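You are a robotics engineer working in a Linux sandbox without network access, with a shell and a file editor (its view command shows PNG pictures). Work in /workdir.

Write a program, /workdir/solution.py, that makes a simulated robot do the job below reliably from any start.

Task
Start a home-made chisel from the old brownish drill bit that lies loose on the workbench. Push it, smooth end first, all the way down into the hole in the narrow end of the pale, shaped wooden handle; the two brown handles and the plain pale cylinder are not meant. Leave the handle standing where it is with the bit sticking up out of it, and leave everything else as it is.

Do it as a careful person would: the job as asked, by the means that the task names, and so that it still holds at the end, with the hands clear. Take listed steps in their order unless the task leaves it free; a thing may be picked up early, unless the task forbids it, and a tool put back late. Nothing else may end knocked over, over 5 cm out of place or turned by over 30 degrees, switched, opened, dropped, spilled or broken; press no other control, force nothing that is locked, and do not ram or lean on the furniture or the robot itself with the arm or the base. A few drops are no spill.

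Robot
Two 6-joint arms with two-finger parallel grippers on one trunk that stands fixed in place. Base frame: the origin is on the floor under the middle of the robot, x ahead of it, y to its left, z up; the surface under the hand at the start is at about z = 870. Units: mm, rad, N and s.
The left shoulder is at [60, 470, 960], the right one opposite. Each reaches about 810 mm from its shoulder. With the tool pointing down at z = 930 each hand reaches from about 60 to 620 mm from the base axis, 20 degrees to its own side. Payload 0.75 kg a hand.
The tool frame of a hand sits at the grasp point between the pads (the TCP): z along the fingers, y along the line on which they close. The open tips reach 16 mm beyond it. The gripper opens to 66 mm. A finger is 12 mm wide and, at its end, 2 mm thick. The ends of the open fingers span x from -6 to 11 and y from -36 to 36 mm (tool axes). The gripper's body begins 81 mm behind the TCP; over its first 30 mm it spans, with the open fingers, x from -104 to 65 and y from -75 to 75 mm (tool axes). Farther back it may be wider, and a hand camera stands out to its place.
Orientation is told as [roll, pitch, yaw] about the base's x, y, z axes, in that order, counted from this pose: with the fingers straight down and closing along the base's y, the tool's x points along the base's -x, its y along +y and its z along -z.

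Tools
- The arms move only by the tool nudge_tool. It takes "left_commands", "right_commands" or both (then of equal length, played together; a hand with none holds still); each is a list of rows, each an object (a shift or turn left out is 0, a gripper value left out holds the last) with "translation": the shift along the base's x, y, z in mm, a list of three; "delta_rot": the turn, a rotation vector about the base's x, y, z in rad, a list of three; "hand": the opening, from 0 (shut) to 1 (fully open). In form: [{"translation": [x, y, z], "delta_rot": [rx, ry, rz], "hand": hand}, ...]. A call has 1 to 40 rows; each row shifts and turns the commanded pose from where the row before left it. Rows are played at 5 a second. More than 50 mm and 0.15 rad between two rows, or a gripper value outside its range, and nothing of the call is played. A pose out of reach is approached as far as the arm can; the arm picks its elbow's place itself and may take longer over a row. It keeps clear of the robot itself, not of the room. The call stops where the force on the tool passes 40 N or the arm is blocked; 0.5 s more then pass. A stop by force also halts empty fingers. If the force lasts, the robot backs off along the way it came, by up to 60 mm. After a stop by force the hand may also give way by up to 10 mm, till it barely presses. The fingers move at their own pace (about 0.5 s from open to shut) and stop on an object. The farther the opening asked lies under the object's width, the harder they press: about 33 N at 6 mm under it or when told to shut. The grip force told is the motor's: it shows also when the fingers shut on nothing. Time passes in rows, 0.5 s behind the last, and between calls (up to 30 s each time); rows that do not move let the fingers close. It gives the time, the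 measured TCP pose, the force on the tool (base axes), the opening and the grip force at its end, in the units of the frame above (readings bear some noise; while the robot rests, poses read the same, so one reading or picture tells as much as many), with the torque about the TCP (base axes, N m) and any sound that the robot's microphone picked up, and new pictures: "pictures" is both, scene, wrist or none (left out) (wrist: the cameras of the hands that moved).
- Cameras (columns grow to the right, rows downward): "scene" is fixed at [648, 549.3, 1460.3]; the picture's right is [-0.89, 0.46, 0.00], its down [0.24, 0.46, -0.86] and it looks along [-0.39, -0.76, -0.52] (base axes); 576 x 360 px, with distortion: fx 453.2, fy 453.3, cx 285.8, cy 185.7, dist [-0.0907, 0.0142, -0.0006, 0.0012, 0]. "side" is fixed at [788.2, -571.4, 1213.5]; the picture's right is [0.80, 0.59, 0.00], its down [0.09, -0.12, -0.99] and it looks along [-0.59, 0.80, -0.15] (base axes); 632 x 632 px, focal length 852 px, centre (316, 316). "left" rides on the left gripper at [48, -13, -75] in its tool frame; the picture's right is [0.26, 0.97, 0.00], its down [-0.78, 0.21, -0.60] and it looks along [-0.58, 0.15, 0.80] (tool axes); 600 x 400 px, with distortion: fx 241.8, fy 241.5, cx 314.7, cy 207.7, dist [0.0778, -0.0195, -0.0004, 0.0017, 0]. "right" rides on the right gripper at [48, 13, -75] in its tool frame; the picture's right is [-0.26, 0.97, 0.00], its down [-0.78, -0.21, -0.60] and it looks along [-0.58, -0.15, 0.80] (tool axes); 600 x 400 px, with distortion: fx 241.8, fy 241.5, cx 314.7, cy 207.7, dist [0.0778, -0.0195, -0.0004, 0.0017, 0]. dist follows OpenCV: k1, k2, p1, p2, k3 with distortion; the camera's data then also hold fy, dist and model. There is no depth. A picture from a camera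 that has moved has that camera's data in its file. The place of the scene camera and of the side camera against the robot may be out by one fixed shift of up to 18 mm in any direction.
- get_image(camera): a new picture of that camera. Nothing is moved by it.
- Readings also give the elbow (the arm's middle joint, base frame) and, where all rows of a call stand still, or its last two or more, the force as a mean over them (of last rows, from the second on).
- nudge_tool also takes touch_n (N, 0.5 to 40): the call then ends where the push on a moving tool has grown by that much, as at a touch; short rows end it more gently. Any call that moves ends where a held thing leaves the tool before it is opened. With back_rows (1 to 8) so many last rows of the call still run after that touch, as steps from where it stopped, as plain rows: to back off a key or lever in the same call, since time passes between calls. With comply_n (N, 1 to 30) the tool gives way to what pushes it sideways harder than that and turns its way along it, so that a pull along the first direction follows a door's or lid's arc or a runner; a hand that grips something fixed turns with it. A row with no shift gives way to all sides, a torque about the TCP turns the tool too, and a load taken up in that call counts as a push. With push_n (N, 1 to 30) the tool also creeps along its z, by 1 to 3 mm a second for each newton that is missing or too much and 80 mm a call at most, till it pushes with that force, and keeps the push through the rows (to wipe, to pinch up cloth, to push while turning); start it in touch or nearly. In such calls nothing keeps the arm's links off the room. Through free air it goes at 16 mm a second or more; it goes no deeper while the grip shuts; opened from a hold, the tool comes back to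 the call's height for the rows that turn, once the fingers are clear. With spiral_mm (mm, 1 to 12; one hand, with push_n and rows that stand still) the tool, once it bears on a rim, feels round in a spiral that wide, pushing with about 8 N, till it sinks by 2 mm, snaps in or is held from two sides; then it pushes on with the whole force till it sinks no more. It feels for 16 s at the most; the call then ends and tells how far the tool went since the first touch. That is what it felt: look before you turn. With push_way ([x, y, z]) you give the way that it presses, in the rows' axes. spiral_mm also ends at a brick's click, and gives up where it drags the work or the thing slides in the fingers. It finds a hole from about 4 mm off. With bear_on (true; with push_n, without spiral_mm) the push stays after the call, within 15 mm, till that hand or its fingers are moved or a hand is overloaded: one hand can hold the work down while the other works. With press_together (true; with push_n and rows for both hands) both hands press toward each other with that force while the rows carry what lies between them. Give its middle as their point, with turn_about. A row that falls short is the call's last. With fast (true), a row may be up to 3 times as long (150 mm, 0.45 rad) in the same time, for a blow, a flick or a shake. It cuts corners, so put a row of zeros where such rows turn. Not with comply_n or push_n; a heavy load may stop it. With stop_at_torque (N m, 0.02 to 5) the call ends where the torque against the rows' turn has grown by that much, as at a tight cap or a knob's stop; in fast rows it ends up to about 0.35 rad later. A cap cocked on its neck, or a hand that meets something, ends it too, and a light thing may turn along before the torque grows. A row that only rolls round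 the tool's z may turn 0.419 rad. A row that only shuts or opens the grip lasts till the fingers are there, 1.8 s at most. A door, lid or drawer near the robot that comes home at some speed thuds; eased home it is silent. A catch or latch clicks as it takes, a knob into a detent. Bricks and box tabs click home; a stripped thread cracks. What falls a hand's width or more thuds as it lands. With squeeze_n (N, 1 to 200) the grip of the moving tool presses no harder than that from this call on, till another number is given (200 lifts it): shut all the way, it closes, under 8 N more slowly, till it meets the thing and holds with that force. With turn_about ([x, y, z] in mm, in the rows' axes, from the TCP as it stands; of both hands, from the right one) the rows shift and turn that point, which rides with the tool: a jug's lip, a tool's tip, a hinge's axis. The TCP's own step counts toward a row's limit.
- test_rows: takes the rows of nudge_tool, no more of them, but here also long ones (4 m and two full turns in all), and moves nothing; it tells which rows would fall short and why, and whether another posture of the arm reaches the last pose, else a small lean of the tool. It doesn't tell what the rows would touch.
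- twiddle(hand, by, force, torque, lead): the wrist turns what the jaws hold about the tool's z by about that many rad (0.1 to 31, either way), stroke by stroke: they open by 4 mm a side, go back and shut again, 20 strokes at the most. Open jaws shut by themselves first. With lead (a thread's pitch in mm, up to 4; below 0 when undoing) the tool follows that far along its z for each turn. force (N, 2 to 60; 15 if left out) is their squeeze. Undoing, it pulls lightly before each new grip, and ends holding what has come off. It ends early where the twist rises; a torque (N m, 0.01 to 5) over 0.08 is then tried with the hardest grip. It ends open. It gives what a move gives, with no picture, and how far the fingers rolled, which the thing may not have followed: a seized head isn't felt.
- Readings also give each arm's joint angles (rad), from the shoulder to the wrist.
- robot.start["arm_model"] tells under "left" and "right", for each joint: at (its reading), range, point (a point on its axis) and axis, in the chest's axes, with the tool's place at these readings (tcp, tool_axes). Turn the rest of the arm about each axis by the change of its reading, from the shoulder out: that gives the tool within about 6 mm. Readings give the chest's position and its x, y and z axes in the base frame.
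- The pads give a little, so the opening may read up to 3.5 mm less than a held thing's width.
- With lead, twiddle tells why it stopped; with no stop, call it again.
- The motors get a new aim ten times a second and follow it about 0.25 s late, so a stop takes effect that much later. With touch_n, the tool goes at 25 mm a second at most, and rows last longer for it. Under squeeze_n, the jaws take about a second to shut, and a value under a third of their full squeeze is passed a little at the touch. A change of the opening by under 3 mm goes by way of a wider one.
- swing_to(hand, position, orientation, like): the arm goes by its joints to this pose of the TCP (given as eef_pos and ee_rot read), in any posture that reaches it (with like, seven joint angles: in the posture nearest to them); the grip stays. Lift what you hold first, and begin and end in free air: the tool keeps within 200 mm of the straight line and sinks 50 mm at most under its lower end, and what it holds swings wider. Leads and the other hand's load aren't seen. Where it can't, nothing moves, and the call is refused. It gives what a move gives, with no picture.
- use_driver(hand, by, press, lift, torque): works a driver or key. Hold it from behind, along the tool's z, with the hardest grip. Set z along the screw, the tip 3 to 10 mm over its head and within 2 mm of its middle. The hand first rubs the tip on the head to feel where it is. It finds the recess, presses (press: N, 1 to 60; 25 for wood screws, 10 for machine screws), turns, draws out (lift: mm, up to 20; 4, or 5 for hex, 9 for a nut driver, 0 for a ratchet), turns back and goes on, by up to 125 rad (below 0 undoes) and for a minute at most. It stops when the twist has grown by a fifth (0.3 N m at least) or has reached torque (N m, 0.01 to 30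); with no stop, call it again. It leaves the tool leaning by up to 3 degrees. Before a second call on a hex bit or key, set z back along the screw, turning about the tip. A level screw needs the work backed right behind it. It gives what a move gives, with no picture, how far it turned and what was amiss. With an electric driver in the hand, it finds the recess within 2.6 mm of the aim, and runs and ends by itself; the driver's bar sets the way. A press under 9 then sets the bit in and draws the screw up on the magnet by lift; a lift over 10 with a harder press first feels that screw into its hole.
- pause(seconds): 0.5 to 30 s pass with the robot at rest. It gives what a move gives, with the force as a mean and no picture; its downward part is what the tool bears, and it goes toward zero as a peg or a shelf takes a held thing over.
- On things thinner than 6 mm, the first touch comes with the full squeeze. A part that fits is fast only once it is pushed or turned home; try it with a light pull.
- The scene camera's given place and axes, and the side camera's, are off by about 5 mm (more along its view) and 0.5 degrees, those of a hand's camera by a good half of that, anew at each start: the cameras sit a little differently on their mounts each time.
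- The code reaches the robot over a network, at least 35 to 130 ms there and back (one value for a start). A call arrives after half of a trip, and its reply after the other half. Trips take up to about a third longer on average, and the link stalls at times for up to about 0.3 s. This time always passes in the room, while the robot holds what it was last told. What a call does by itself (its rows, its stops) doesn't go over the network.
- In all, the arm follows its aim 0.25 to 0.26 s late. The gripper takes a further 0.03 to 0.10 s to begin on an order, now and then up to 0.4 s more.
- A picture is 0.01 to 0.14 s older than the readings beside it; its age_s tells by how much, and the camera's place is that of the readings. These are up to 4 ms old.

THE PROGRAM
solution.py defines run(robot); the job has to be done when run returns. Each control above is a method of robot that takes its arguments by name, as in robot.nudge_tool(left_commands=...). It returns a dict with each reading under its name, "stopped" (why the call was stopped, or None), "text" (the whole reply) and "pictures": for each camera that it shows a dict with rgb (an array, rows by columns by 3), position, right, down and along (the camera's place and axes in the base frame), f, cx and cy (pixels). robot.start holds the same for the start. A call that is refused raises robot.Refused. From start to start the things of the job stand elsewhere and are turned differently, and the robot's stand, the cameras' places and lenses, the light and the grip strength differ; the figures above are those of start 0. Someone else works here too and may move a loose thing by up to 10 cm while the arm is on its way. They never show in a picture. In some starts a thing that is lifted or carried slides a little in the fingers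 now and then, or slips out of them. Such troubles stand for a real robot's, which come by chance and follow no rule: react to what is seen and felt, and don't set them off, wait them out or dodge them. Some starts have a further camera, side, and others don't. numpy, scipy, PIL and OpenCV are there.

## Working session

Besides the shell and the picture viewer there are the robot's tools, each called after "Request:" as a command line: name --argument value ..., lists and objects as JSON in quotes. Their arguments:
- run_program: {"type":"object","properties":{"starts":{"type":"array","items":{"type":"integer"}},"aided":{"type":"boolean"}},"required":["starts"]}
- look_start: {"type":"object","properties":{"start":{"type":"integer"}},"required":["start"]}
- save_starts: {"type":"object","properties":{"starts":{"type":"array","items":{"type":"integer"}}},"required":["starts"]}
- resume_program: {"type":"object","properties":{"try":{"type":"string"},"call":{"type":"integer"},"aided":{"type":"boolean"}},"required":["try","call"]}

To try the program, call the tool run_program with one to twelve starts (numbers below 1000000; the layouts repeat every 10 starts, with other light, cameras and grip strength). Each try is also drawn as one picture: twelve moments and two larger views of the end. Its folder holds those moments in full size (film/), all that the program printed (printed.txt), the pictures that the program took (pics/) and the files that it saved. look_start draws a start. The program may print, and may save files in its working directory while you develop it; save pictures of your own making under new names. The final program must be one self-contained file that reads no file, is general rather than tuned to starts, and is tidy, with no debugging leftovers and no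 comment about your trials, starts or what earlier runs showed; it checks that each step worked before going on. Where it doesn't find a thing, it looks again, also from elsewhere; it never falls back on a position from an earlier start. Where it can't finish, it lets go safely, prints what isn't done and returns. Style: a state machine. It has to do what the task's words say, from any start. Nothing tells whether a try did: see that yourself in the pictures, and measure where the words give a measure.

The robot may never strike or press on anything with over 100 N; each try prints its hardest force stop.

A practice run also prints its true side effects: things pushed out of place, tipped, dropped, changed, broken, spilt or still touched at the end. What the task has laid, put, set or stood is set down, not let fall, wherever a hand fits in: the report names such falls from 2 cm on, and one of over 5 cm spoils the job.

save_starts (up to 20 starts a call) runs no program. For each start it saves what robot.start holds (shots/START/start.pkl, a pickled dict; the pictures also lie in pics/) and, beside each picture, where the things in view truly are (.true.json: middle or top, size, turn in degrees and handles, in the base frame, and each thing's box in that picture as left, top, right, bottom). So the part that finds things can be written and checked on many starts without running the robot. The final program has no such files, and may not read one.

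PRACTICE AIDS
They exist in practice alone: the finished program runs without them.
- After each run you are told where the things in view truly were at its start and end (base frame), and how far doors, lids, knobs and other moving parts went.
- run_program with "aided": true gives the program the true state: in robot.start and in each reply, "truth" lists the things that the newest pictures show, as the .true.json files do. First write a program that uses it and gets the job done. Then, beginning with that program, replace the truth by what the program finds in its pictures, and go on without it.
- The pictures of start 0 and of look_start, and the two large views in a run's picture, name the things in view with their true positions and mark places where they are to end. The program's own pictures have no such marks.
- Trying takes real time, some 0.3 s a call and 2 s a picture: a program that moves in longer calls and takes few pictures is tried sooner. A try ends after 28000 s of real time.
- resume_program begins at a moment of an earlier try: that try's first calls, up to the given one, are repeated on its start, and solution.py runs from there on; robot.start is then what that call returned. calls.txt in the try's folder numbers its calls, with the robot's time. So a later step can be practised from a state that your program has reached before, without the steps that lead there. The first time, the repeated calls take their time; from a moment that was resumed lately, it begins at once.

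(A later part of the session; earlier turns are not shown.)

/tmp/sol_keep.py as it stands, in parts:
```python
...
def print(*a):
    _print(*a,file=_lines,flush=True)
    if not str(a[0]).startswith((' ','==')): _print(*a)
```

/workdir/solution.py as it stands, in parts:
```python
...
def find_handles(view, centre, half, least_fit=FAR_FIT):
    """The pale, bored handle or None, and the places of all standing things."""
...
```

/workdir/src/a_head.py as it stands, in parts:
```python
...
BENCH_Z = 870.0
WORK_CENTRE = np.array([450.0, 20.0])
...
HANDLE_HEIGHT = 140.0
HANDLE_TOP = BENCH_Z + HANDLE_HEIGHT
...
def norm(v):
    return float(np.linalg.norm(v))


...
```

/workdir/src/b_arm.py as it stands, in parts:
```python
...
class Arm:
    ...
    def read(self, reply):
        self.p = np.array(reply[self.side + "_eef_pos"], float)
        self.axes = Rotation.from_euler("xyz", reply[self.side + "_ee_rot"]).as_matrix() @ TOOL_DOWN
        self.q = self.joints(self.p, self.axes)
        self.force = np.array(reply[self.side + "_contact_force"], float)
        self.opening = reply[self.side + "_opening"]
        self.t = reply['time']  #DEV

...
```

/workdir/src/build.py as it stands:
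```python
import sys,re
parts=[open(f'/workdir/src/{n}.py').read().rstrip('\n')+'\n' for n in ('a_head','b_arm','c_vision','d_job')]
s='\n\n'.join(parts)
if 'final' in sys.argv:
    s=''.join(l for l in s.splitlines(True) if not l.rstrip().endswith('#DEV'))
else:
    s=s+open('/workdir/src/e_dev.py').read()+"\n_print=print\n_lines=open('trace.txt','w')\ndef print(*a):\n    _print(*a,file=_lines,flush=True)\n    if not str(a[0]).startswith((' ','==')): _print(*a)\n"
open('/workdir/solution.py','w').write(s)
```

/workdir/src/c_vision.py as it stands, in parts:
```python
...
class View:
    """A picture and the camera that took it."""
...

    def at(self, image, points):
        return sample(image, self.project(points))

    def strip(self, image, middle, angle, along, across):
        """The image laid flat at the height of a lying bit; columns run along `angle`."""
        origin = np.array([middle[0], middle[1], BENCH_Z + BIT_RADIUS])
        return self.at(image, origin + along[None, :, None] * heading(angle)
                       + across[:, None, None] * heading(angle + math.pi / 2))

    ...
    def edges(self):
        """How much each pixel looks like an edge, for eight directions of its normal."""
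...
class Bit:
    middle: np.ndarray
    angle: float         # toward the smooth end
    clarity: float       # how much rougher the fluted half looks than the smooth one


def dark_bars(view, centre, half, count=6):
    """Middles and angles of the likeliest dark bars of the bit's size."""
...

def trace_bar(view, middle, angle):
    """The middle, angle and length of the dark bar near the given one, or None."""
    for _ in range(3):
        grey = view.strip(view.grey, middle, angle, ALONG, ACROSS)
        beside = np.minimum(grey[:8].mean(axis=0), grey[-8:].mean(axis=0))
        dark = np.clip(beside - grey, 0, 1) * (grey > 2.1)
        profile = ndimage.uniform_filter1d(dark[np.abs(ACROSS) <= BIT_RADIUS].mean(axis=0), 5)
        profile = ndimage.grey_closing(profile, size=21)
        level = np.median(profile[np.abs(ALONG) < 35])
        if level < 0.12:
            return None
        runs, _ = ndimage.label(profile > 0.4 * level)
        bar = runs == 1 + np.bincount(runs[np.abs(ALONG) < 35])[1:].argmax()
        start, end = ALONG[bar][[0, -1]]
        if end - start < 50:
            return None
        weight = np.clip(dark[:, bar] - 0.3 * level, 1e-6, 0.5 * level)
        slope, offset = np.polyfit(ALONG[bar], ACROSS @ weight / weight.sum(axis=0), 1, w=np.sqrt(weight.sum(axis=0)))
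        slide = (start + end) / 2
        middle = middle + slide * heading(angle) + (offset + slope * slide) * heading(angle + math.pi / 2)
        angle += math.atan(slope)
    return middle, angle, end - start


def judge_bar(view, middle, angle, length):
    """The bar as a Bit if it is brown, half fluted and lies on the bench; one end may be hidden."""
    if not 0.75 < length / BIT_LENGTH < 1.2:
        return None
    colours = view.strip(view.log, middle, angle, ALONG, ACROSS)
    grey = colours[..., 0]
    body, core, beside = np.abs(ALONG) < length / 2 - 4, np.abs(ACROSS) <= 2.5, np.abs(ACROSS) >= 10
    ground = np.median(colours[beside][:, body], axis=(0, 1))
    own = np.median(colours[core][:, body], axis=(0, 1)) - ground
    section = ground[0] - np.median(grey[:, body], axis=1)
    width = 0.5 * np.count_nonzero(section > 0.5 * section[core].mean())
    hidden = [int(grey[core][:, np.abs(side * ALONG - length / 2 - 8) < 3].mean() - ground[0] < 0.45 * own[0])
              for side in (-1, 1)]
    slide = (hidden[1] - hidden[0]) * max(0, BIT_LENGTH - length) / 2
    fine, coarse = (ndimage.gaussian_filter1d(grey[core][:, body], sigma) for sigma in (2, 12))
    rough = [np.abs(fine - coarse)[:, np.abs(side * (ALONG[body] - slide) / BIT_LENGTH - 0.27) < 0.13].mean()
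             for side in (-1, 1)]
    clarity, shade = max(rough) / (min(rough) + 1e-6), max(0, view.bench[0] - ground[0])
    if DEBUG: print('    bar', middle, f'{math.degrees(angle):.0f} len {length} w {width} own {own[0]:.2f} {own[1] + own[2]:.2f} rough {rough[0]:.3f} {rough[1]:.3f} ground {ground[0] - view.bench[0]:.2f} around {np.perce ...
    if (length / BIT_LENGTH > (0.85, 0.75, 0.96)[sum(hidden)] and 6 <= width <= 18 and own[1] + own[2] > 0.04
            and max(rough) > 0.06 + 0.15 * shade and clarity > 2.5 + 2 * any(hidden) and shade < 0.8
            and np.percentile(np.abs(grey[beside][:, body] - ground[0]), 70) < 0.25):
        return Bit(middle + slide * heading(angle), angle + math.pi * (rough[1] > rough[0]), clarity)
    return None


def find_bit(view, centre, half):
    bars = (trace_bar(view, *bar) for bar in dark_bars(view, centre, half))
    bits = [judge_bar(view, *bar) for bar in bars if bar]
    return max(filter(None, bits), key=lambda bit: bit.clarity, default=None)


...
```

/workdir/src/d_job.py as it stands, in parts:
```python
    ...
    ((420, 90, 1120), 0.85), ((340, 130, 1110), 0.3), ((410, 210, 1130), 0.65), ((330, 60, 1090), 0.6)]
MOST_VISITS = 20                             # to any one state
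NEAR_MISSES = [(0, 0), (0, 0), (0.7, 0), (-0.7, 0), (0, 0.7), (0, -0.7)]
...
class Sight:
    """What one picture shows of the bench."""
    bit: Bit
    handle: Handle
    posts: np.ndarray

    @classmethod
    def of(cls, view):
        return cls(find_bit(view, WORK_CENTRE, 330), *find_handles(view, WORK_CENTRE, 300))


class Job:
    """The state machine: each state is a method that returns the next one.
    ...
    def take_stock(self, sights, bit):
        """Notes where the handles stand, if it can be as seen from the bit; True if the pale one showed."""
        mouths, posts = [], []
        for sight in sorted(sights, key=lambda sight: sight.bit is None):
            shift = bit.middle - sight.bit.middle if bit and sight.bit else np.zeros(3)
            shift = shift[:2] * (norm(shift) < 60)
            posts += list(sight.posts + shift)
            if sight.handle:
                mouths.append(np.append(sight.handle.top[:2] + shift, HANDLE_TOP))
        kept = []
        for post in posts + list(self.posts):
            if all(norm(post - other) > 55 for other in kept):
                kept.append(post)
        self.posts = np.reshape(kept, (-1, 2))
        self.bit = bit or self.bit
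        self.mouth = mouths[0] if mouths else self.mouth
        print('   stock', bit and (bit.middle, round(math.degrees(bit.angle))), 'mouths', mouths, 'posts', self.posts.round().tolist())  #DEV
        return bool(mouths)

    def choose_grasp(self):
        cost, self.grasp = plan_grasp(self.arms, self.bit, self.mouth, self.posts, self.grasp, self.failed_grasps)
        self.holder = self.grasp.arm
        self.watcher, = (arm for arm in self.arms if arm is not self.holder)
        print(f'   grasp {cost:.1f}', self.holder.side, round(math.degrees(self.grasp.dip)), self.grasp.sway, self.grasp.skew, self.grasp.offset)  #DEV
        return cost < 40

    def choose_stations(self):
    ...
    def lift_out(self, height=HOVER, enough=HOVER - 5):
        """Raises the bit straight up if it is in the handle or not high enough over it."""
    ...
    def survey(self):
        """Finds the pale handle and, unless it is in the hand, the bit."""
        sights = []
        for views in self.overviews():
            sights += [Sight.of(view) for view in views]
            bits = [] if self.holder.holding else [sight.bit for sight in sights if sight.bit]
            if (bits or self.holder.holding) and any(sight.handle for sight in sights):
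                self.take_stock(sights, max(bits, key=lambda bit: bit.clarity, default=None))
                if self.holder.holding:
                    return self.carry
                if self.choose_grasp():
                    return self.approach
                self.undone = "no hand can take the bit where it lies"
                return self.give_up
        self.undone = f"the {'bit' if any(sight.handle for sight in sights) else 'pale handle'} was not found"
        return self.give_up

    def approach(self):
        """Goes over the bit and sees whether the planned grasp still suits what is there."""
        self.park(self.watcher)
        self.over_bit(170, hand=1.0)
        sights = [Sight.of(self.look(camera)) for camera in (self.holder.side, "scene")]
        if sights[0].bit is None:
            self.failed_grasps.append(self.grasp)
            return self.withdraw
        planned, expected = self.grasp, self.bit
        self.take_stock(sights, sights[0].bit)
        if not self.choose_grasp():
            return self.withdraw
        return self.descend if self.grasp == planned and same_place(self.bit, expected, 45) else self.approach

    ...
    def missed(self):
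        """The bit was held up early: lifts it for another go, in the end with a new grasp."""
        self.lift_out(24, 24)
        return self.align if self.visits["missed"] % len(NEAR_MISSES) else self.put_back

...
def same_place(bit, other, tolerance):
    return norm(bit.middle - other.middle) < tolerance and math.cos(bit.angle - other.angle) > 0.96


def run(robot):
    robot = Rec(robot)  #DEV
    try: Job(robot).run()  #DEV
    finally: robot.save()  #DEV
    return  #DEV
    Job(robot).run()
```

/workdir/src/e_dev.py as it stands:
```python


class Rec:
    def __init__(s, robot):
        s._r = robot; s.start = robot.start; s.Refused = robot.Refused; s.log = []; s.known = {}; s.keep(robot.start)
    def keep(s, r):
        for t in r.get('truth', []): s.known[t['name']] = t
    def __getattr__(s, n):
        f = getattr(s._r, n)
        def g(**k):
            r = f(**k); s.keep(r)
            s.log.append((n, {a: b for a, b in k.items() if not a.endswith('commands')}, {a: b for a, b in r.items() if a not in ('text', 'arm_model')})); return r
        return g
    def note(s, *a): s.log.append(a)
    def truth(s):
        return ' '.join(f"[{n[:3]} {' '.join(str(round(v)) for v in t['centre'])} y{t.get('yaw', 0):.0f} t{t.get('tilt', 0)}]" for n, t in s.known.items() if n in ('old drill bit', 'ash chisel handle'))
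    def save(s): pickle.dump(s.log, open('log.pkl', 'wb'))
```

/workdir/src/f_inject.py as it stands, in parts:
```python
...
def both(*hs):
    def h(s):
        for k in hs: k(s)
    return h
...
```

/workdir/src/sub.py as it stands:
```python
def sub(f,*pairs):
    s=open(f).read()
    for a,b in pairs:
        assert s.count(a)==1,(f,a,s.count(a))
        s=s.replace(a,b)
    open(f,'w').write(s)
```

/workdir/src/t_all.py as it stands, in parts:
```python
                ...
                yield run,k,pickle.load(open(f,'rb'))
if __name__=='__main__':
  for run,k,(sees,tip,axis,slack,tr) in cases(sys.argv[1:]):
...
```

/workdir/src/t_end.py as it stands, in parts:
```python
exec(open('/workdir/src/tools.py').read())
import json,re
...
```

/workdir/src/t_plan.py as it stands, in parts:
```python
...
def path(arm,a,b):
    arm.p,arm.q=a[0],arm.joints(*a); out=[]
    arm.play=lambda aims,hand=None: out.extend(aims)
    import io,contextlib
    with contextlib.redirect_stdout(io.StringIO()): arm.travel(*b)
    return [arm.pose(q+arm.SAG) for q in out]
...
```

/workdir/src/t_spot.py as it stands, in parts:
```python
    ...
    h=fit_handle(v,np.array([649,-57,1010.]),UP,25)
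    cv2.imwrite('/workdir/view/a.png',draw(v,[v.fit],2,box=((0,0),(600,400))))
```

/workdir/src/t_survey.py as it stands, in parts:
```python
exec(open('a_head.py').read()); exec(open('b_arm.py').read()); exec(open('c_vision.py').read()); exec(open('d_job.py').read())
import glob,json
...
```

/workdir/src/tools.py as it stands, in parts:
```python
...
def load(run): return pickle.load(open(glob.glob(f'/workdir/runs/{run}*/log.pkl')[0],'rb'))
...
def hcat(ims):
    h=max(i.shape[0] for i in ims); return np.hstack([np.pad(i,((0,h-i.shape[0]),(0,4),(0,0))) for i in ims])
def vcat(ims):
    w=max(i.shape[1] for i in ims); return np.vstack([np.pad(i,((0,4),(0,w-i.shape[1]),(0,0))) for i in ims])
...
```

View /workdir/runs/024_start108/film.png

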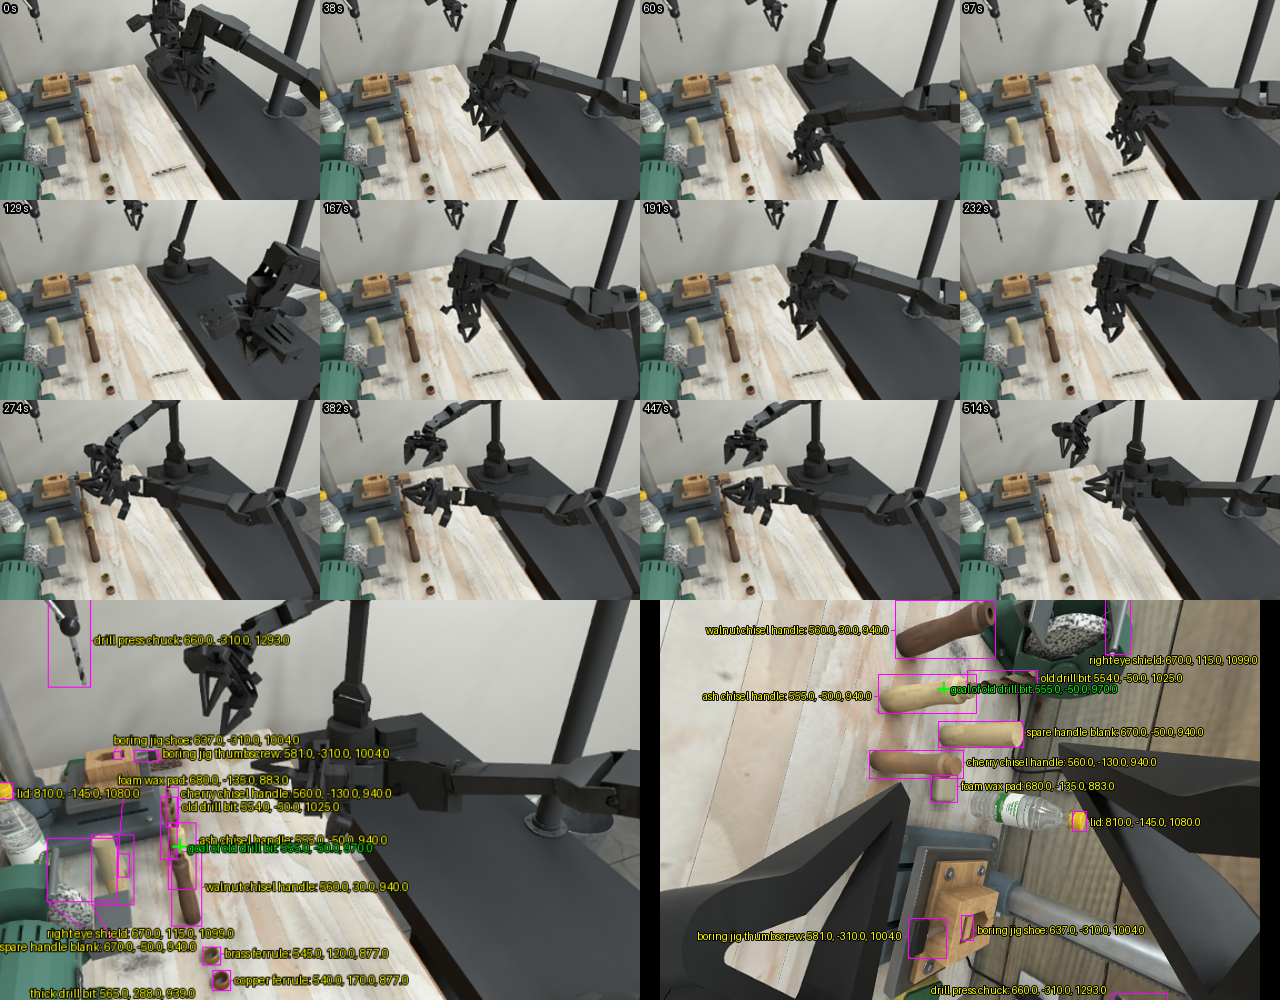

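```bash
cd /workdir; cat > src/t_pic.py <<'EOF'
exec(open('/workdir/src/tools.py').read())
import json,io
def pic(run,n):
    f=glob.glob(f'/workdir/runs/{run}/pics/{int(n[:-1]):03d}_{dict(L="left",R="right",S="scene",D="side")[n[-1]]}.png')[0]
    j=json.load(open(f[:-4]+'.json')); j['rgb']=cv2.imread(f)[...,::-1].copy(); return j
if __name__=='__main__':
    ims=[]
    for a in sys.argv[1:]:
        s,ns=a.split(':'); run=os.path.basename(glob.glob(f'/workdir/runs/*_start{s}')[-1])
        for n in ns.split(','):
            p=pic(run,n); o=io.StringIO()
            with contextlib.redirect_stdout(o): b=find_bit(View(p),WORK_CENTRE,330)
            print(s,n,b and (b.middle[:2],round(math.degrees(b.angle)),round(float(b.clarity),1)))
            seen=[]
            for l in o.getvalue().splitlines():
                xy=np.array(l[l.index('[')+1:l.index(']')].split()[:2],float)
                r=[float(x) for x in l.split('rough')[1].split()[:2]]
                if max(r)>0.05 and all(norm(xy-q)>10 for q in seen): print(l); seen.append(xy)
            im=cv2.resize(p['rgb'][...,::-1],(480,320)); cv2.putText(im,s+' '+n,(5,20),0,0.7,(0,255,255),2); ims.append(im)
    cv2.imwrite('/workdir/view/a.png',vcat([hcat(ims[i:i+3]) for i in range(0,len(ims),3)]))
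EOF
python3 src/t_pic.py 101:0D,0S,6R,15D 102:12R,23R 108:13L,103L,130L
```

```text
101 0D (array([472.3, 127.5]), 66, 16.8)
    bar [472.3 127.6 874. ] 65 len 122.0 w 11.5 own -0.57 0.13 rough 0.241 0.014 ground -0.13 around 0.11 [0, 0]
101 0S (array([468.3, 149. ]), 65, 7.4)
    bar [468.3 149.  874. ] 65 len 113.0 w 10.0 own -0.46 0.12 rough 0.213 0.029 ground -0.13 around 0.08 [0, 0]
    bar [ 137.2 -123.7  874. ] 33 len 118.0 w 13.0 own -0.88 -0.02 rough 0.072 0.104 ground -0.69 around 0.31 [1, 1]
101 6R (array([467.5, 154.2]), 70, 5.1)
    bar [467.5 154.  874. ] 70 len 123.0 w 6.5 own -0.74 0.21 rough 0.146 0.029 ground -0.07 around 0.06 [0, 0]
101 15D (array([472.3, 127.9]), 66, 15.6)
    bar [472.3 127.9 874. ] 66 len 122.0 w 11.0 own -0.61 0.13 rough 0.243 0.016 ground -0.14 around 0.09 [0, 0]
102 12R None
    bar [317.6 -45.5 874. ] 163 len 112.0 w 7.5 own -0.90 0.28 rough 0.019 0.211 ground 0.09 around 0.26 [1, 0]
    bar [ 311.8 -131.5  874. ] 117 len 107.0 w 9.5 own -0.29 -0.03 rough 0.019 0.062 ground -1.33 around 0.50 [1, 0]
102 23R None
    bar [319.4 -45.5 874. ] 163 len 115.5 w 9.5 own -0.75 0.29 rough 0.021 0.202 ground -0.17 around 0.32 [0, 0]
108 13L None
    bar [336.3  86.1 874. ] 41 len 102.0 w 12.5 own -0.45 0.04 rough 0.009 0.145 ground -1.38 around 1.23 [1, 0]
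108 103L None
    bar [286.7 309.4 874. ] 124 len 116.5 w 19.5 own -0.98 0.02 rough 0.060 0.032 ground -1.69 around 0.63 [0, 0]
108 130L None
    bar [320.9  96.9 874. ] 37 len 105.0 w 12.0 own -0.48 0.02 rough 0.011 0.140 ground -1.33 around 1.10 [1, 0]
```

View /workdir/view/a.png

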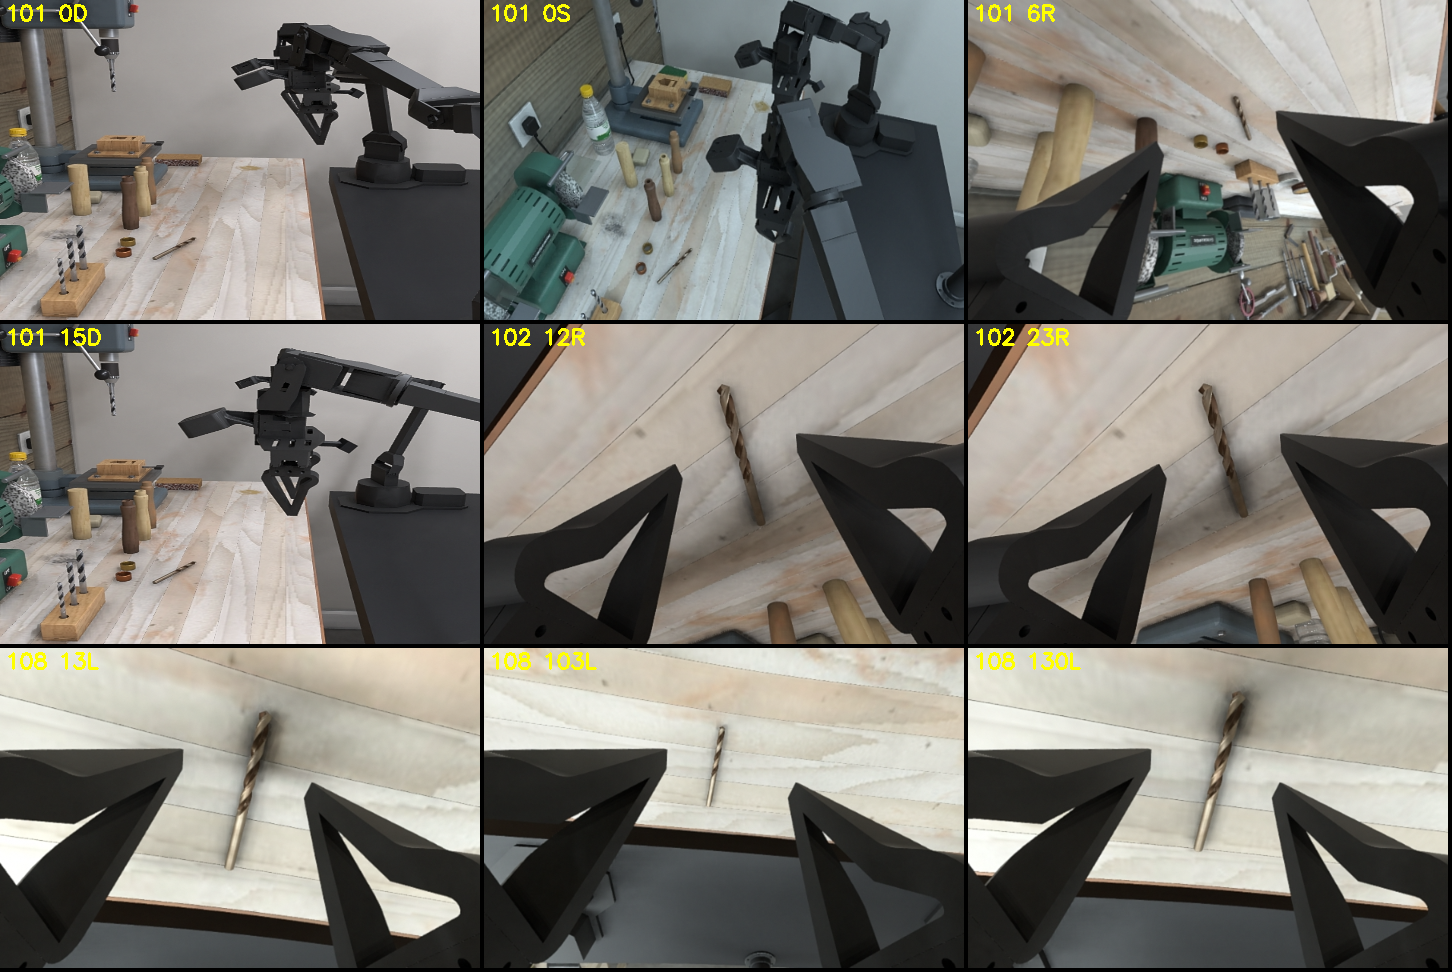

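```bash
cd /workdir/src; cat > /tmp/t.py <<'EOF'
__name__='x'
exec(open('/workdir/src/t_pic.py').read())
DEBUG=False
ims=[]
for n in ('0L','0R','0S','0D','6R','7S','14S','15D','83S','84D'):
    v=View(pic('024_start101',n)); S=Sight.of(v)
    print(n,S.bit and S.bit.middle[:2],S.handle and (S.handle.top,round(S.handle.fit,2)),S.posts.round().astype(int).tolist())
for n in ('13L','103L','130L','114L','135L'):
    v=View(pic('024_start108',n))
    st=v.strip(v.picture['rgb'][...,::-1].copy(),np.array([351,160.]),math.radians(179),np.arange(-100,100,0.25),np.arange(-22,22,0.25))
    ims.append(st)
    print(n,[(m[:2],round(math.degrees(a)),(lambda t:t and (t[0][:2],t[2]))(trace_bar(v,m,a))) for m,a in dark_bars(v,np.array([351,160.]),90)][:2])
cv2.imwrite('/workdir/view/a.png',vcat(ims))
EOF
python3 /tmp/t.py
```

```text
0L None None [[600, 41], [714, -34], [648, 29]]
0R None (array([ 562.8,  -15.1, 1014.3]), np.float64(0.82)) [[591, -94], [576, -10], [699, -4], [747, 8], [624, -7], [531, -25]]
0S [468.3 149. ] None [[675, -43], [561, -49], [567, 32], [567, -130]]
0D [472.3 127.5] (array([ 583.1, -149.4,  984.8]), np.float64(0.84)) [[681, -70], [570, 11], [564, -73], [696, -118], [573, -121], [582, -37], [579, -169], [666, -22]]
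6R [467.5 154.2] None [[585, -25], [633, -16]]
7S [468.6 149.4] None [[675, -43], [561, -49], [567, 32], [567, -130]]
14S [468.4 149.2] None [[675, -43], [567, 32], [561, -49], [567, -130]]
15D [472.3 127.9] (array([ 580.5, -137.4,  988.9]), np.float64(0.76)) [[681, -70], [570, 11], [561, -73], [696, -118], [573, -121], [585, -46], [579, -169], [666, -22]]
83S [468.5 149.4] None [[675, -43], [561, -49], [567, 32], [567, -130]]
84D [472.2 127.8] (array([ 561.1,  -51.9, 1017.4]), np.float64(0.72)) [[681, -70], [570, 11], [561, -76], [696, -118], [573, -124], [585, -49], [579, -172], [666, -22]]
13L [(array([363., 158.]), 0, (array([375. , 159.8]), np.float64(69.0))), (array([349.,  98.]), 40, (array([336.6,  86.3]), np.float64(102.0)))]
103L [(array([357., 170.]), 176, (array([371.8, 169.8]), np.float64(70.0))), (array([397., 166.]), 172, (array([371.8, 169.8]), np.float64(70.5)))]
130L [(array([329., 102.]), 36, (array([320.9,  96.9]), np.float64(105.0))), (array([363., 170.]), 176, (array([375.1, 170.4]), np.float64(71.0)))]
114L [(array([357., 170.]), 176, (array([372.8, 169.9]), np.float64(69.0))), (array([397., 166.]), 172, (array([372.8, 169.9]), np.float64(69.0)))]
135L [(array([359., 170.]), 176, (array([371.5, 170. ]), np.float64(72.0))), (array([399., 168.]), 0, (array([371.5, 170. ]), np.float64(72.0)))]
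```

View /workdir/view/a.png

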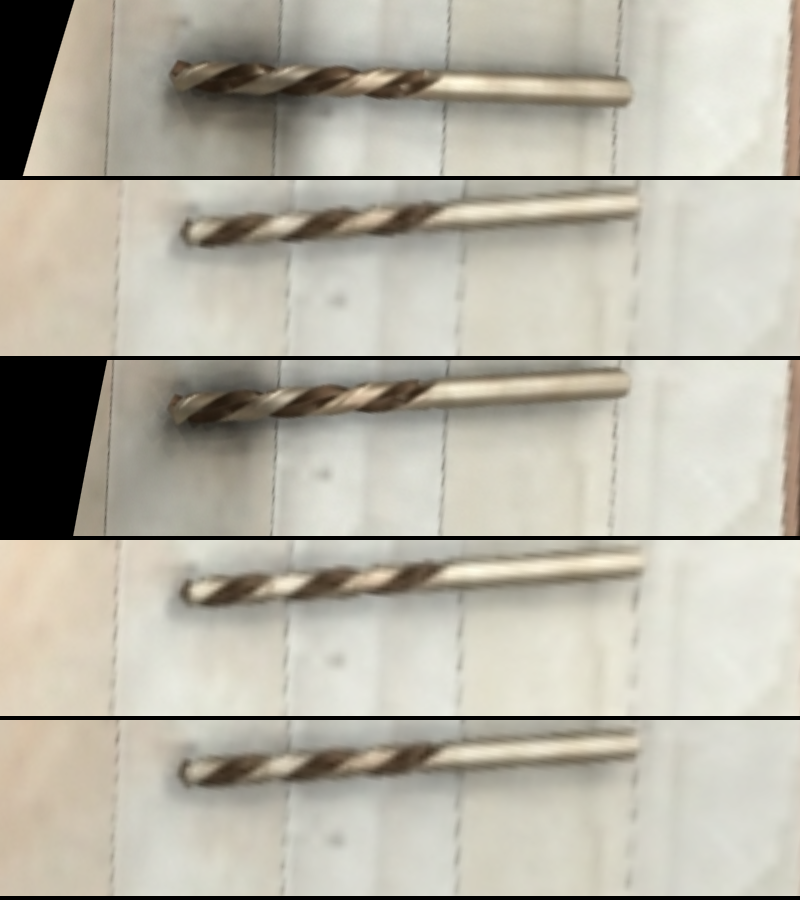

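```bash
cd /workdir/src; cp ../solution.py ../solution_v1.py.bak; cat > t_set.py <<'EOF'
__name__='x'
exec(open('/workdir/src/t_pic.py').read())
import re
LAY=[(371,70,-27,555,-50),(465,138,65,555,-50),(312,-44,-21,505,-50),(371,87,47,555,-50),(359,91,118,555,0),(392,68,78,555,-50),(501,-57,102,605,-50),(360,6,24,605,-50),(351,157,179,555,-50),(471,142,141,555,0)]
out=[]
keep=lambda p:{k:p[k] for k in p if k in('rgb','position','right','down','along','f','fy','cx','cy','dist')}
for s in range(20):
    for k,p in pickle.load(open(f'../shots/{s}/start.pkl','rb'))['pictures'].items(): out.append((f's{s}',k,keep(p),LAY[s%10],True))
for d in sorted(glob.glob('/workdir/runs/02[123]*/log.pkl')):
    s=int(d.split('start')[1].split('/')[0]); L=pickle.load(open(d,'rb')); lay=LAY[s%10]
    for i,e in enumerate(L):
        if e[0]=='held': break
        if e[0]=='get_image' and L[i+1][0]!='held':
            t=[t for t in e[2].get('truth',[]) if t['name']=='old drill bit']
            if t and norm(np.array(t[0]['centre'][:2])-lay[:2])>4: break
            k=e[1]['camera']; out.append((f'r{s}.{i}',k,keep(e[2]['pictures'][k]),lay,False))
for d in sorted(glob.glob('/workdir/runs/024*')):
    s=int(d.split('start')[1]); last=0
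    for f in sorted(glob.glob(d+'/pics/*.png')):
        n,k=re.search(r'/(\d+)_(\w+).png',f).groups(); n=int(n)
        lay=LAY[s%10]
        if s==108 and 99<=n<=151: lay=(349,166,176,555,-50)
        elif n-last>20 or n>(19 if s==101 else 34): continue
        last=n if n<99 else last
        j=json.load(open(f[:-4]+'.json')); j['rgb']=cv2.imread(f)[...,::-1].copy(); out.append((f'u{s}.{n}',k,keep(j),lay,n==0))
pickle.dump(out,open('/tmp/set.pkl','wb')); print(len(out))
EOF
python3 t_set.py; cat > t_reg.py <<'EOF'
exec(open('/workdir/src/tools.py').read())
import multiprocessing as mp
DEBUG=False; cv2.setNumThreads(1)
S=pickle.load(open('/tmp/set.pkl','rb'))
def one(i):
    n,k,p,lay,first=S[i]; v=View(p); b=find_bit(v,WORK_CENTRE,330)
    return None if b is None else (*(b.middle[:2]-lay[:2]),(math.degrees(b.angle)-lay[2]+180)%360-180,b.clarity)
def hand(i):
    n,k,p,lay,first=S[i]; v=View(p); h,_=find_handles(v,WORK_CENTRE,300)
    return h and (h.top,h.fit,v.eye)
if sys.argv[1]=='h':
    I=[i for i in range(len(S)) if S[i][4]]
    pickle.dump([(S[i][0],S[i][1],S[i][3],r) for i,r in zip(I,mp.Pool(2).map(hand,I))],open('/tmp/hand.pkl','wb'))
else:
    R=mp.Pool(2).map(one,range(len(S))); pickle.dump(R,open(f'/tmp/reg_{sys.argv[1]}.pkl','wb'))
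    bad=lambda r:r and (norm(r[:2])>45 or abs(r[2])>15)
    print('found',sum(map(bool,R)),'of',len(R),'bad',[(S[i][0],S[i][1],np.round(r)) for i,r in enumerate(R) if bad(r)])
    if len(sys.argv)>2:
        O=pickle.load(open(f'/tmp/reg_{sys.argv[2]}.pkl','rb')); nm=lambda i:S[i][0]+S[i][1][:2]
        print('lost',[nm(i) for i in range(len(S)) if O[i] and not R[i]]); print('won',[nm(i) for i in range(len(S)) if R[i] and not O[i]])
        print('moved',[(nm(i),np.round(np.array(R[i][:3])-O[i][:3],1)) for i in range(len(S)) if R[i] and O[i] and (norm(np.array(R[i][:2])-O[i][:2])>2.5 or abs(R[i][2]-O[i][2])>1.5)])
EOF
export OMP_NUM_THREADS=1 OPENBLAS_NUM_THREADS=1; time python3 t_reg.py base; time python3 t_reg.py h; python3 - <<'EOF'
import pickle,numpy as np
H=pickle.load(open('/tmp/hand.pkl','rb'))
for cam in ('scene','side','left','right'):
    E=[]
    for n,k,lay,r in H:
        if k==cam and r:
            top,fit,eye=r; slid=eye+(top-eye)*(1010-eye[2])/(top[2]-eye[2]); foot=top-[0,0,140]; sf=eye+(foot-eye)*(870-eye[2])/(foot[2]-eye[2])
            E.append([np.linalg.norm(x[:2]-lay[3:]) for x in (top,slid,sf,(top+sf)/2)])
    E=np.array(E); print(cam,len(E),'mean',E.mean(0).round(),'max',E.max(0).round())
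EOF
```

```text
317
found 258 of 317 bad []
scene 17 mean [14. 14. 14. 14.] max [25. 31. 29. 27.]
side 20 mean [27. 25. 25. 26.] max [144.  60.  62. 103.]
left 4 mean [31. 33. 31. 31.] max [69. 37. 45. 57.]
right 21 mean [22. 27. 25. 24.] max [41. 41. 40. 40.]
real	1m41.669s
user	3m11.062s
sys	0m6.440s

real	1m46.947s
user	3m16.012s
sys	0m4.689s
```

```bash
cd /workdir/src; cat > /tmp/e8.py <<'EOF'
from sub import sub
sub('d_job.py',
('''    handle: Handle
    posts: np.ndarray

    @classmethod
    def of(cls, view):
        return cls(find_bit(view, WORK_CENTRE, 330), *find_handles(view, WORK_CENTRE, 300))
''','''    feet: list           # of the pale handle, if it shows
    posts: np.ndarray

    @classmethod
    def of(cls, view):
        handle, posts = find_handles(view, WORK_CENTRE, 300)
        feet = [view.on_bench(handle.top - HANDLE_HEIGHT * handle.axis)] if handle else []
        return cls(find_bit(view, WORK_CENTRE, 330), feet, posts)
'''),
('''        """Notes where the handles stand, if it can be as seen from the bit; True if the pale one showed."""
        mouths, posts = [], []
''','''        """Notes where the handles stand, as seen from the bit where a picture shows both."""
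        feet, posts = [], []
'''),
('''            if sight.handle:
                mouths.append(np.append(sight.handle.top[:2] + shift, HANDLE_TOP))
''','''            feet += [foot + shift for foot in sight.feet]
'''),
('''        self.mouth = mouths[0] if mouths else self.mouth
''','''        self.mouth = np.append(np.median(feet, axis=0), HANDLE_TOP) if feet else self.mouth
'''),
("'mouths', mouths,","'feet', feet,"),
('''        return bool(mouths)
''',''),
('''        return cost < 40
''','''        return cost
'''),
('''        """Finds the pale handle and, unless it is in the hand, the bit."""
        sights = []
''','''        """Finds the pale handle and, unless it is in the hand, the bit; looks on while the grasp is awkward."""
        sights, cost = [], None
'''),
('''            if (bits or self.holder.holding) and any(sight.handle for sight in sights):
''','''            if (bits or self.holder.holding) and any(sight.feet for sight in sights):
'''),
('''                if self.choose_grasp():
                    return self.approach
                self.undone = "no hand can take the bit where it lies"
                return self.give_up
        self.undone = f"the {'bit' if any(sight.handle for sight in sights) else 'pale handle'} was not found"
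        return self.give_up
''','''                cost = self.choose_grasp()
                if cost < EASY_GRASP:
                    break
        if cost is None:
            self.undone = f"the {'bit' if any(sight.feet for sight in sights) else 'pale handle'} was not found"
        elif cost > WORST_GRASP:
            self.undone = "no hand can take the bit where it lies"
        else:
            return self.approach
        return self.give_up
'''),
('''        if not self.choose_grasp():
''','''        if self.choose_grasp() > WORST_GRASP:
'''),
('''MOST_VISITS =''','''EASY_GRASP, WORST_GRASP = 15, 40             # costs
MOST_VISITS ='''))
sub('c_vision.py',
('''    def at(self, image, points):
''','''    def on_bench(self, point):
        """Where the line of sight to a point meets the bench, as x and y."""
        return (self.eye + (point - self.eye) * (BENCH_Z - self.eye[2]) / (point[2] - self.eye[2]))[:2]

    def at(self, image, points):
'''),
('''def trace_bar(view, middle, angle):
    """The middle, angle and length of the dark bar near the given one, or None."""
''','''def trace_bar(view, middle, angle, gleaming):
    """The middle, angle and length of the dark bar near the given one, or None.

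    A gleaming bar is dark only along its edges.
    """
'''),
('''        profile = ndimage.uniform_filter1d(dark''','''        if gleaming:
            dark = ndimage.grey_closing(np.minimum(dark, 0.5), size=(15, 1))
        profile = ndimage.uniform_filter1d(dark'''),
('''    section = ground[0] - np.median(grey[:, body], axis=1)
''','''    section = ndimage.grey_closing(ground[0] - np.median(grey[:, body], axis=1), size=15)
'''),
('''    bars = (trace_bar(view, *bar) for bar in dark_bars(view, centre, half))
    bits = [judge_bar(view, *bar) for bar in bars if bar]
    return max(filter(None, bits), key=lambda bit: bit.clarity, default=None)
''','''    guesses = list(dark_bars(view, centre, half))
    for gleaming in (False, True):
        bars = [trace_bar(view, *guess, gleaming) for guess in guesses]
        bits = list(filter(None, (judge_bar(view, *bar) for bar in bars if bar)))
        if bits:
            return max(bits, key=lambda bit: bit.clarity)
    return None
'''),
('''            and np.percentile(np.abs(grey[beside][:, body] - ground[0]), 70) < 0.25):
''','''            and np.percentile(np.abs(grey[beside][:, body] - ground[0]), 70) < 0.25 + 0.2 * (clarity > 6)):
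'''))
EOF
PYTHONPATH=. python3 /tmp/e8.py; export OMP_NUM_THREADS=1 OPENBLAS_NUM_THREADS=1; python3 t_pic.py 108:13L,103L,130L,114L,135L | cut -c1-150;  python3 t_reg.py b base
```

```text
108 13L (array([352. , 160.1]), 179, 6.5)
    bar [336.3  86.1 874. ] 41 len 102.0 w 12.5 own -0.45 0.04 rough 0.009 0.145 ground -1.38 around 1.23 [1, 0]
    bar [352.  160.1 874. ] -1 len 115.0 w 11.0 own -0.53 0.17 rough 0.036 0.231 ground -0.11 around 0.14 [0, 0]
108 103L (array([349.8, 171.8]), 175, 12.5)
    bar [286.7 309.4 874. ] 124 len 116.5 w 19.5 own -0.98 0.02 rough 0.060 0.032 ground -1.69 around 0.63 [0, 0]
    bar [349.9 171.8 874. ] 175 len 115.0 w 10.5 own -0.43 0.15 rough 0.263 0.021 ground -0.07 around 0.03 [0, 0]
108 130L (array([353.2, 172.5]), 175, 10.0)
    bar [320.9  96.9 874. ] 37 len 105.0 w 12.0 own -0.48 0.02 rough 0.011 0.140 ground -1.33 around 1.10 [1, 0]
    bar [353.2 172.5 874. ] 175 len 116.0 w 10.5 own -0.44 0.18 rough 0.270 0.027 ground -0.12 around 0.10 [0, 0]
108 114L (array([350.1, 171.9]), 175, 11.1)
    bar [350.1 171.9 874. ] 175 len 116.0 w 10.0 own -0.44 0.15 rough 0.269 0.024 ground -0.06 around 0.03 [0, 0]
108 135L (array([350.1, 171.9]), 175, 11.4)
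    bar [296.7 307.3 874. ] 126 len 86.0 w 19.5 own -1.05 0.01 rough 0.064 0.017 ground -1.64 around 0.72 [0, 1]
    bar [350.1 171.9 874. ] 175 len 115.0 w 9.5 own -0.39 0.15 rough 0.262 0.023 ground -0.06 around 0.03 [0, 0]
found 274 of 317 bad [('u102.0', 'scene', array([174.,  21.,  78.,  17.])), ('u102.7', 'scene', array([175.,  22.,  79.,  11.])), ('u102.15', 'scene', array([175.,  23.,  79.,  11.])), ('u102.18', 'scene', array([175.,  22.,  79.,  12.])), ('u102.26', 'scene', array([175.,  22.,  79.,  12.])), ('u102.29', 'scene', array([174.,  20.,  78.,  20.])), ('u109.0', 'scene', array([  75., -102.,  -83.,   13.])), ('u109.8', 'scene', array([  74., -103.,  -84.,   17.]))]
lost []
won ['s8sc', 's11le', 's18sc', 'r28.9le', 'r32.51sc', 'r40.14sc', 'u101.0le', 'u102.12ri', 'u102.23ri', 'u107.0si', 'u108.13le', 'u108.103le', 'u108.114le', 'u108.130le', 'u108.135le', 'u108.151le']
moved [('u102.0sc', array([181.2,  36.3,  76.5])), ('u102.7sc', array([182.3,  37.9,  77.1])), ('u102.15sc', array([182.7,  38.6,  77.6])), ('u102.18sc', array([182.4,  38.2,  77. ])), ('u102.26sc', array([182.2,  38.3,  77.2])), ('u102.29sc', array([180.9,  35.6,  75.9])), ('u109.0sc', array([ 75.9, -98.7, -83.5])), ('u109.8sc', array([ 75.1, -99.8, -84.6]))]
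```

```bash
cd /workdir/src; export OMP_NUM_THREADS=1; python3 t_pic.py 102:0S,29S,12R,23R 109:0S,8S | cut -c1-150
```

```text
102 0S (array([486.1, -23.2]), 57, 17.3)
    bar [304.9 -59.6 874. ] 161 len 113.5 w 8.0 own -0.64 0.16 rough 0.017 0.118 ground 0.00 around 0.06 [0, 0]
    bar [486.1 -23.2 874. ] 57 len 103.0 w 15.5 own -0.66 0.11 rough 0.233 0.013 ground -0.75 around 0.37 [0, 0]
102 29S (array([485.7, -24.1]), 57, 20.0)
    bar [304.6 -59.6 874. ] 161 len 113.0 w 8.5 own -0.62 0.16 rough 0.018 0.121 ground 0.06 around 0.06 [0, 0]
    bar [485.7 -24.1 874. ] 57 len 102.0 w 16.0 own -0.64 0.10 rough 0.258 0.013 ground -0.78 around 0.38 [0, 0]
102 12R (array([318.4, -45.7]), 343, 11.3)
    bar [317.6 -45.5 874. ] 163 len 112.0 w 7.5 own -0.90 0.28 rough 0.019 0.211 ground 0.09 around 0.26 [1, 0]
    bar [ 311.8 -131.5  874. ] 117 len 107.0 w 9.5 own -0.29 -0.03 rough 0.019 0.062 ground -1.33 around 0.50 [1, 0]
102 23R (array([319.4, -45.5]), 343, 9.6)
    bar [319.4 -45.5 874. ] 163 len 115.5 w 9.5 own -0.75 0.29 rough 0.021 0.202 ground -0.17 around 0.32 [0, 0]
109 0S (array([546.1,  39.6]), 58, 12.7)
    bar [470.2 138.3 874. ] 141 len 115.5 w 9.5 own -0.65 0.13 rough 0.139 0.027 ground -0.05 around 0.08 [0, 0]
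    bar [547.4 -43.4 874. ] 64 len 97.0 w 11.5 own -0.54 0.18 rough 0.060 0.023 ground -0.38 around 0.14 [0, 0]
    bar [546.1  39.6 874. ] 58 len 98.0 w 14.5 own -0.65 0.10 rough 0.190 0.015 ground -0.73 around 0.37 [0, 0]
109 8S (array([545.3,  38.6]), 57, 17.1)
    bar [470.2 138.4 874. ] 141 len 115.5 w 9.5 own -0.66 0.13 rough 0.140 0.026 ground -0.03 around 0.08 [0, 0]
    bar [542.4 -50.2 874. ] 61 len 111.5 w 12.5 own -0.46 0.23 rough 0.129 0.013 ground -0.47 around 0.15 [0, 0]
    bar [545.3  38.6 874. ] 57 len 98.0 w 13.5 own -0.62 0.09 rough 0.232 0.014 ground -0.78 around 0.40 [0, 0]
```

```bash
cd /workdir/src; cat > /tmp/e9.py <<'EOF'
from sub import sub
sub('c_vision.py',
('''            and np.percentile(np.abs(grey[beside][:, body] - ground[0]), 70) < 0.25 + 0.2 * (clarity > 6)):
''','''            and clutter < (0.45 if clarity > 6 and shade < 0.3 else 0.25)):
'''),
('''    if DEBUG: print('    bar',''','''    clutter = np.percentile(np.abs(grey[beside][:, body] - ground[0]), 70)
    if DEBUG: print('    bar','''),
('(rough[1] > rough[0]), clarity)','(rough[1] > rough[0]), clarity / (1 + 5 * shade))'),
('''    clarity: float       # how much rougher the fluted half looks than the smooth one
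''','''    clarity: float       # how plainly it shows a fluted half and a smooth one on the bare bench
'''))
sub('d_job.py',
('max(bits, key=lambda bit: bit.clarity, default=None))','likeliest(bits))'),
('''def run(robot):
''','''def likeliest(bits):
    """The sighting that most others agree with."""
    return max(bits, key=lambda bit: (sum(same_place(bit, other, 60) for other in bits), bit.clarity), default=None)


def run(robot):
'''))
EOF
PYTHONPATH=. python3 /tmp/e9.py; export OMP_NUM_THREADS=1 OPENBLAS_NUM_THREADS=1; python3 t_reg.py c base; cat > t_first.py <<'EOF'
exec(open('/workdir/src/tools.py').read())
import multiprocessing as mp,io
from types import SimpleNamespace as NS
DEBUG=False; cv2.setNumThreads(1)
S=pickle.load(open('/tmp/set.pkl','rb')); d=pickle.load(open('../shots/0/start.pkl','rb'))
names=sorted({s[0] for s in S if s[4]})
def one(n):
    E=[s for s in S if s[0]==n]; lay=E[0][3]; job=Job(NS(start=d))
    sights=[Sight.of(View(s[2])) for s in E]; bits=[s.bit for s in sights if s.bit]
    if not(bits and any(s.feet for s in sights)): return f'{n}: more'
    with contextlib.redirect_stdout(io.StringIO()):
        job.take_stock(sights,likeliest(bits)); c=job.choose_grasp()
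    return f'{n}: b{norm(job.bit.middle[:2]-lay[:2]):.0f} h{norm(job.mouth[:2]-lay[3:]):.0f} c{c:.0f}{job.holder.side[0]}'
print(' | '.join(mp.Pool(2).map(one,names)))
EOF
python3 t_first.py
```

```text
found 273 of 317 bad []
lost []
won ['s8sc', 's11le', 's18sc', 'r28.9le', 'r32.51sc', 'r40.14sc', 'u101.0le', 'u102.12ri', 'u102.23ri', 'u108.13le', 'u108.103le', 'u108.114le', 'u108.130le', 'u108.135le', 'u108.151le']
moved []
s0: b23 h21 c2l | s1: b26 h32 c1l | s10: b3 h3 c0l | s11: b4 h4 c1l | s12: more | s13: b1 h4 c1l | s14: b22 h33 c1l | s15: b10 h9 c0l | s16: b9 h11 c4r | s17: b17 h15 c0r | s18: b13 h19 c1l | s19: b21 h24 c4l | s2: b20 h17 c0r | s3: b10 h31 c2r | s4: b19 h23 c1l | s5: b8 h18 c1l | s6: b3 h3 c5r | s7: b19 h12 c0r | s8: b19 h22 c2l | s9: more | u100.0: b13 h18 c1l | u101.0: b23 h23 c1l | u102.0: b16 h16 c0r | u103.0: b5 h26 c2r | u104.0: more | u105.0: b14 h19 c1l | u106.0: b20 h19 c7r | u107.0: b19 h3 c0r | u108.0: b16 h47 c5l | u109.0: b14 h17 c5l
```

```bash
cd /workdir/src; cat > /tmp/e10.py <<'EOF'
from sub import sub
sub('d_job.py',
('''        self.lift_out(24, 24)
''','''        print("missed: the bit did not go down into the hole")
        self.lift_out(24, 24)
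'''))
EOF
PYTHONPATH=. python3 /tmp/e10.py; python3 build.py final; python3 -c "import ast;ast.parse(open('../solution.py').read())"; grep -n "DEV\|DEBUG\|truth\|\.handle for sight" ../solution.py; awk 'length>120' ../solution.py; md5sum ../solution.py
```

```text
437bac2be065dabedf157653ded8ad21  ../solution.py
```

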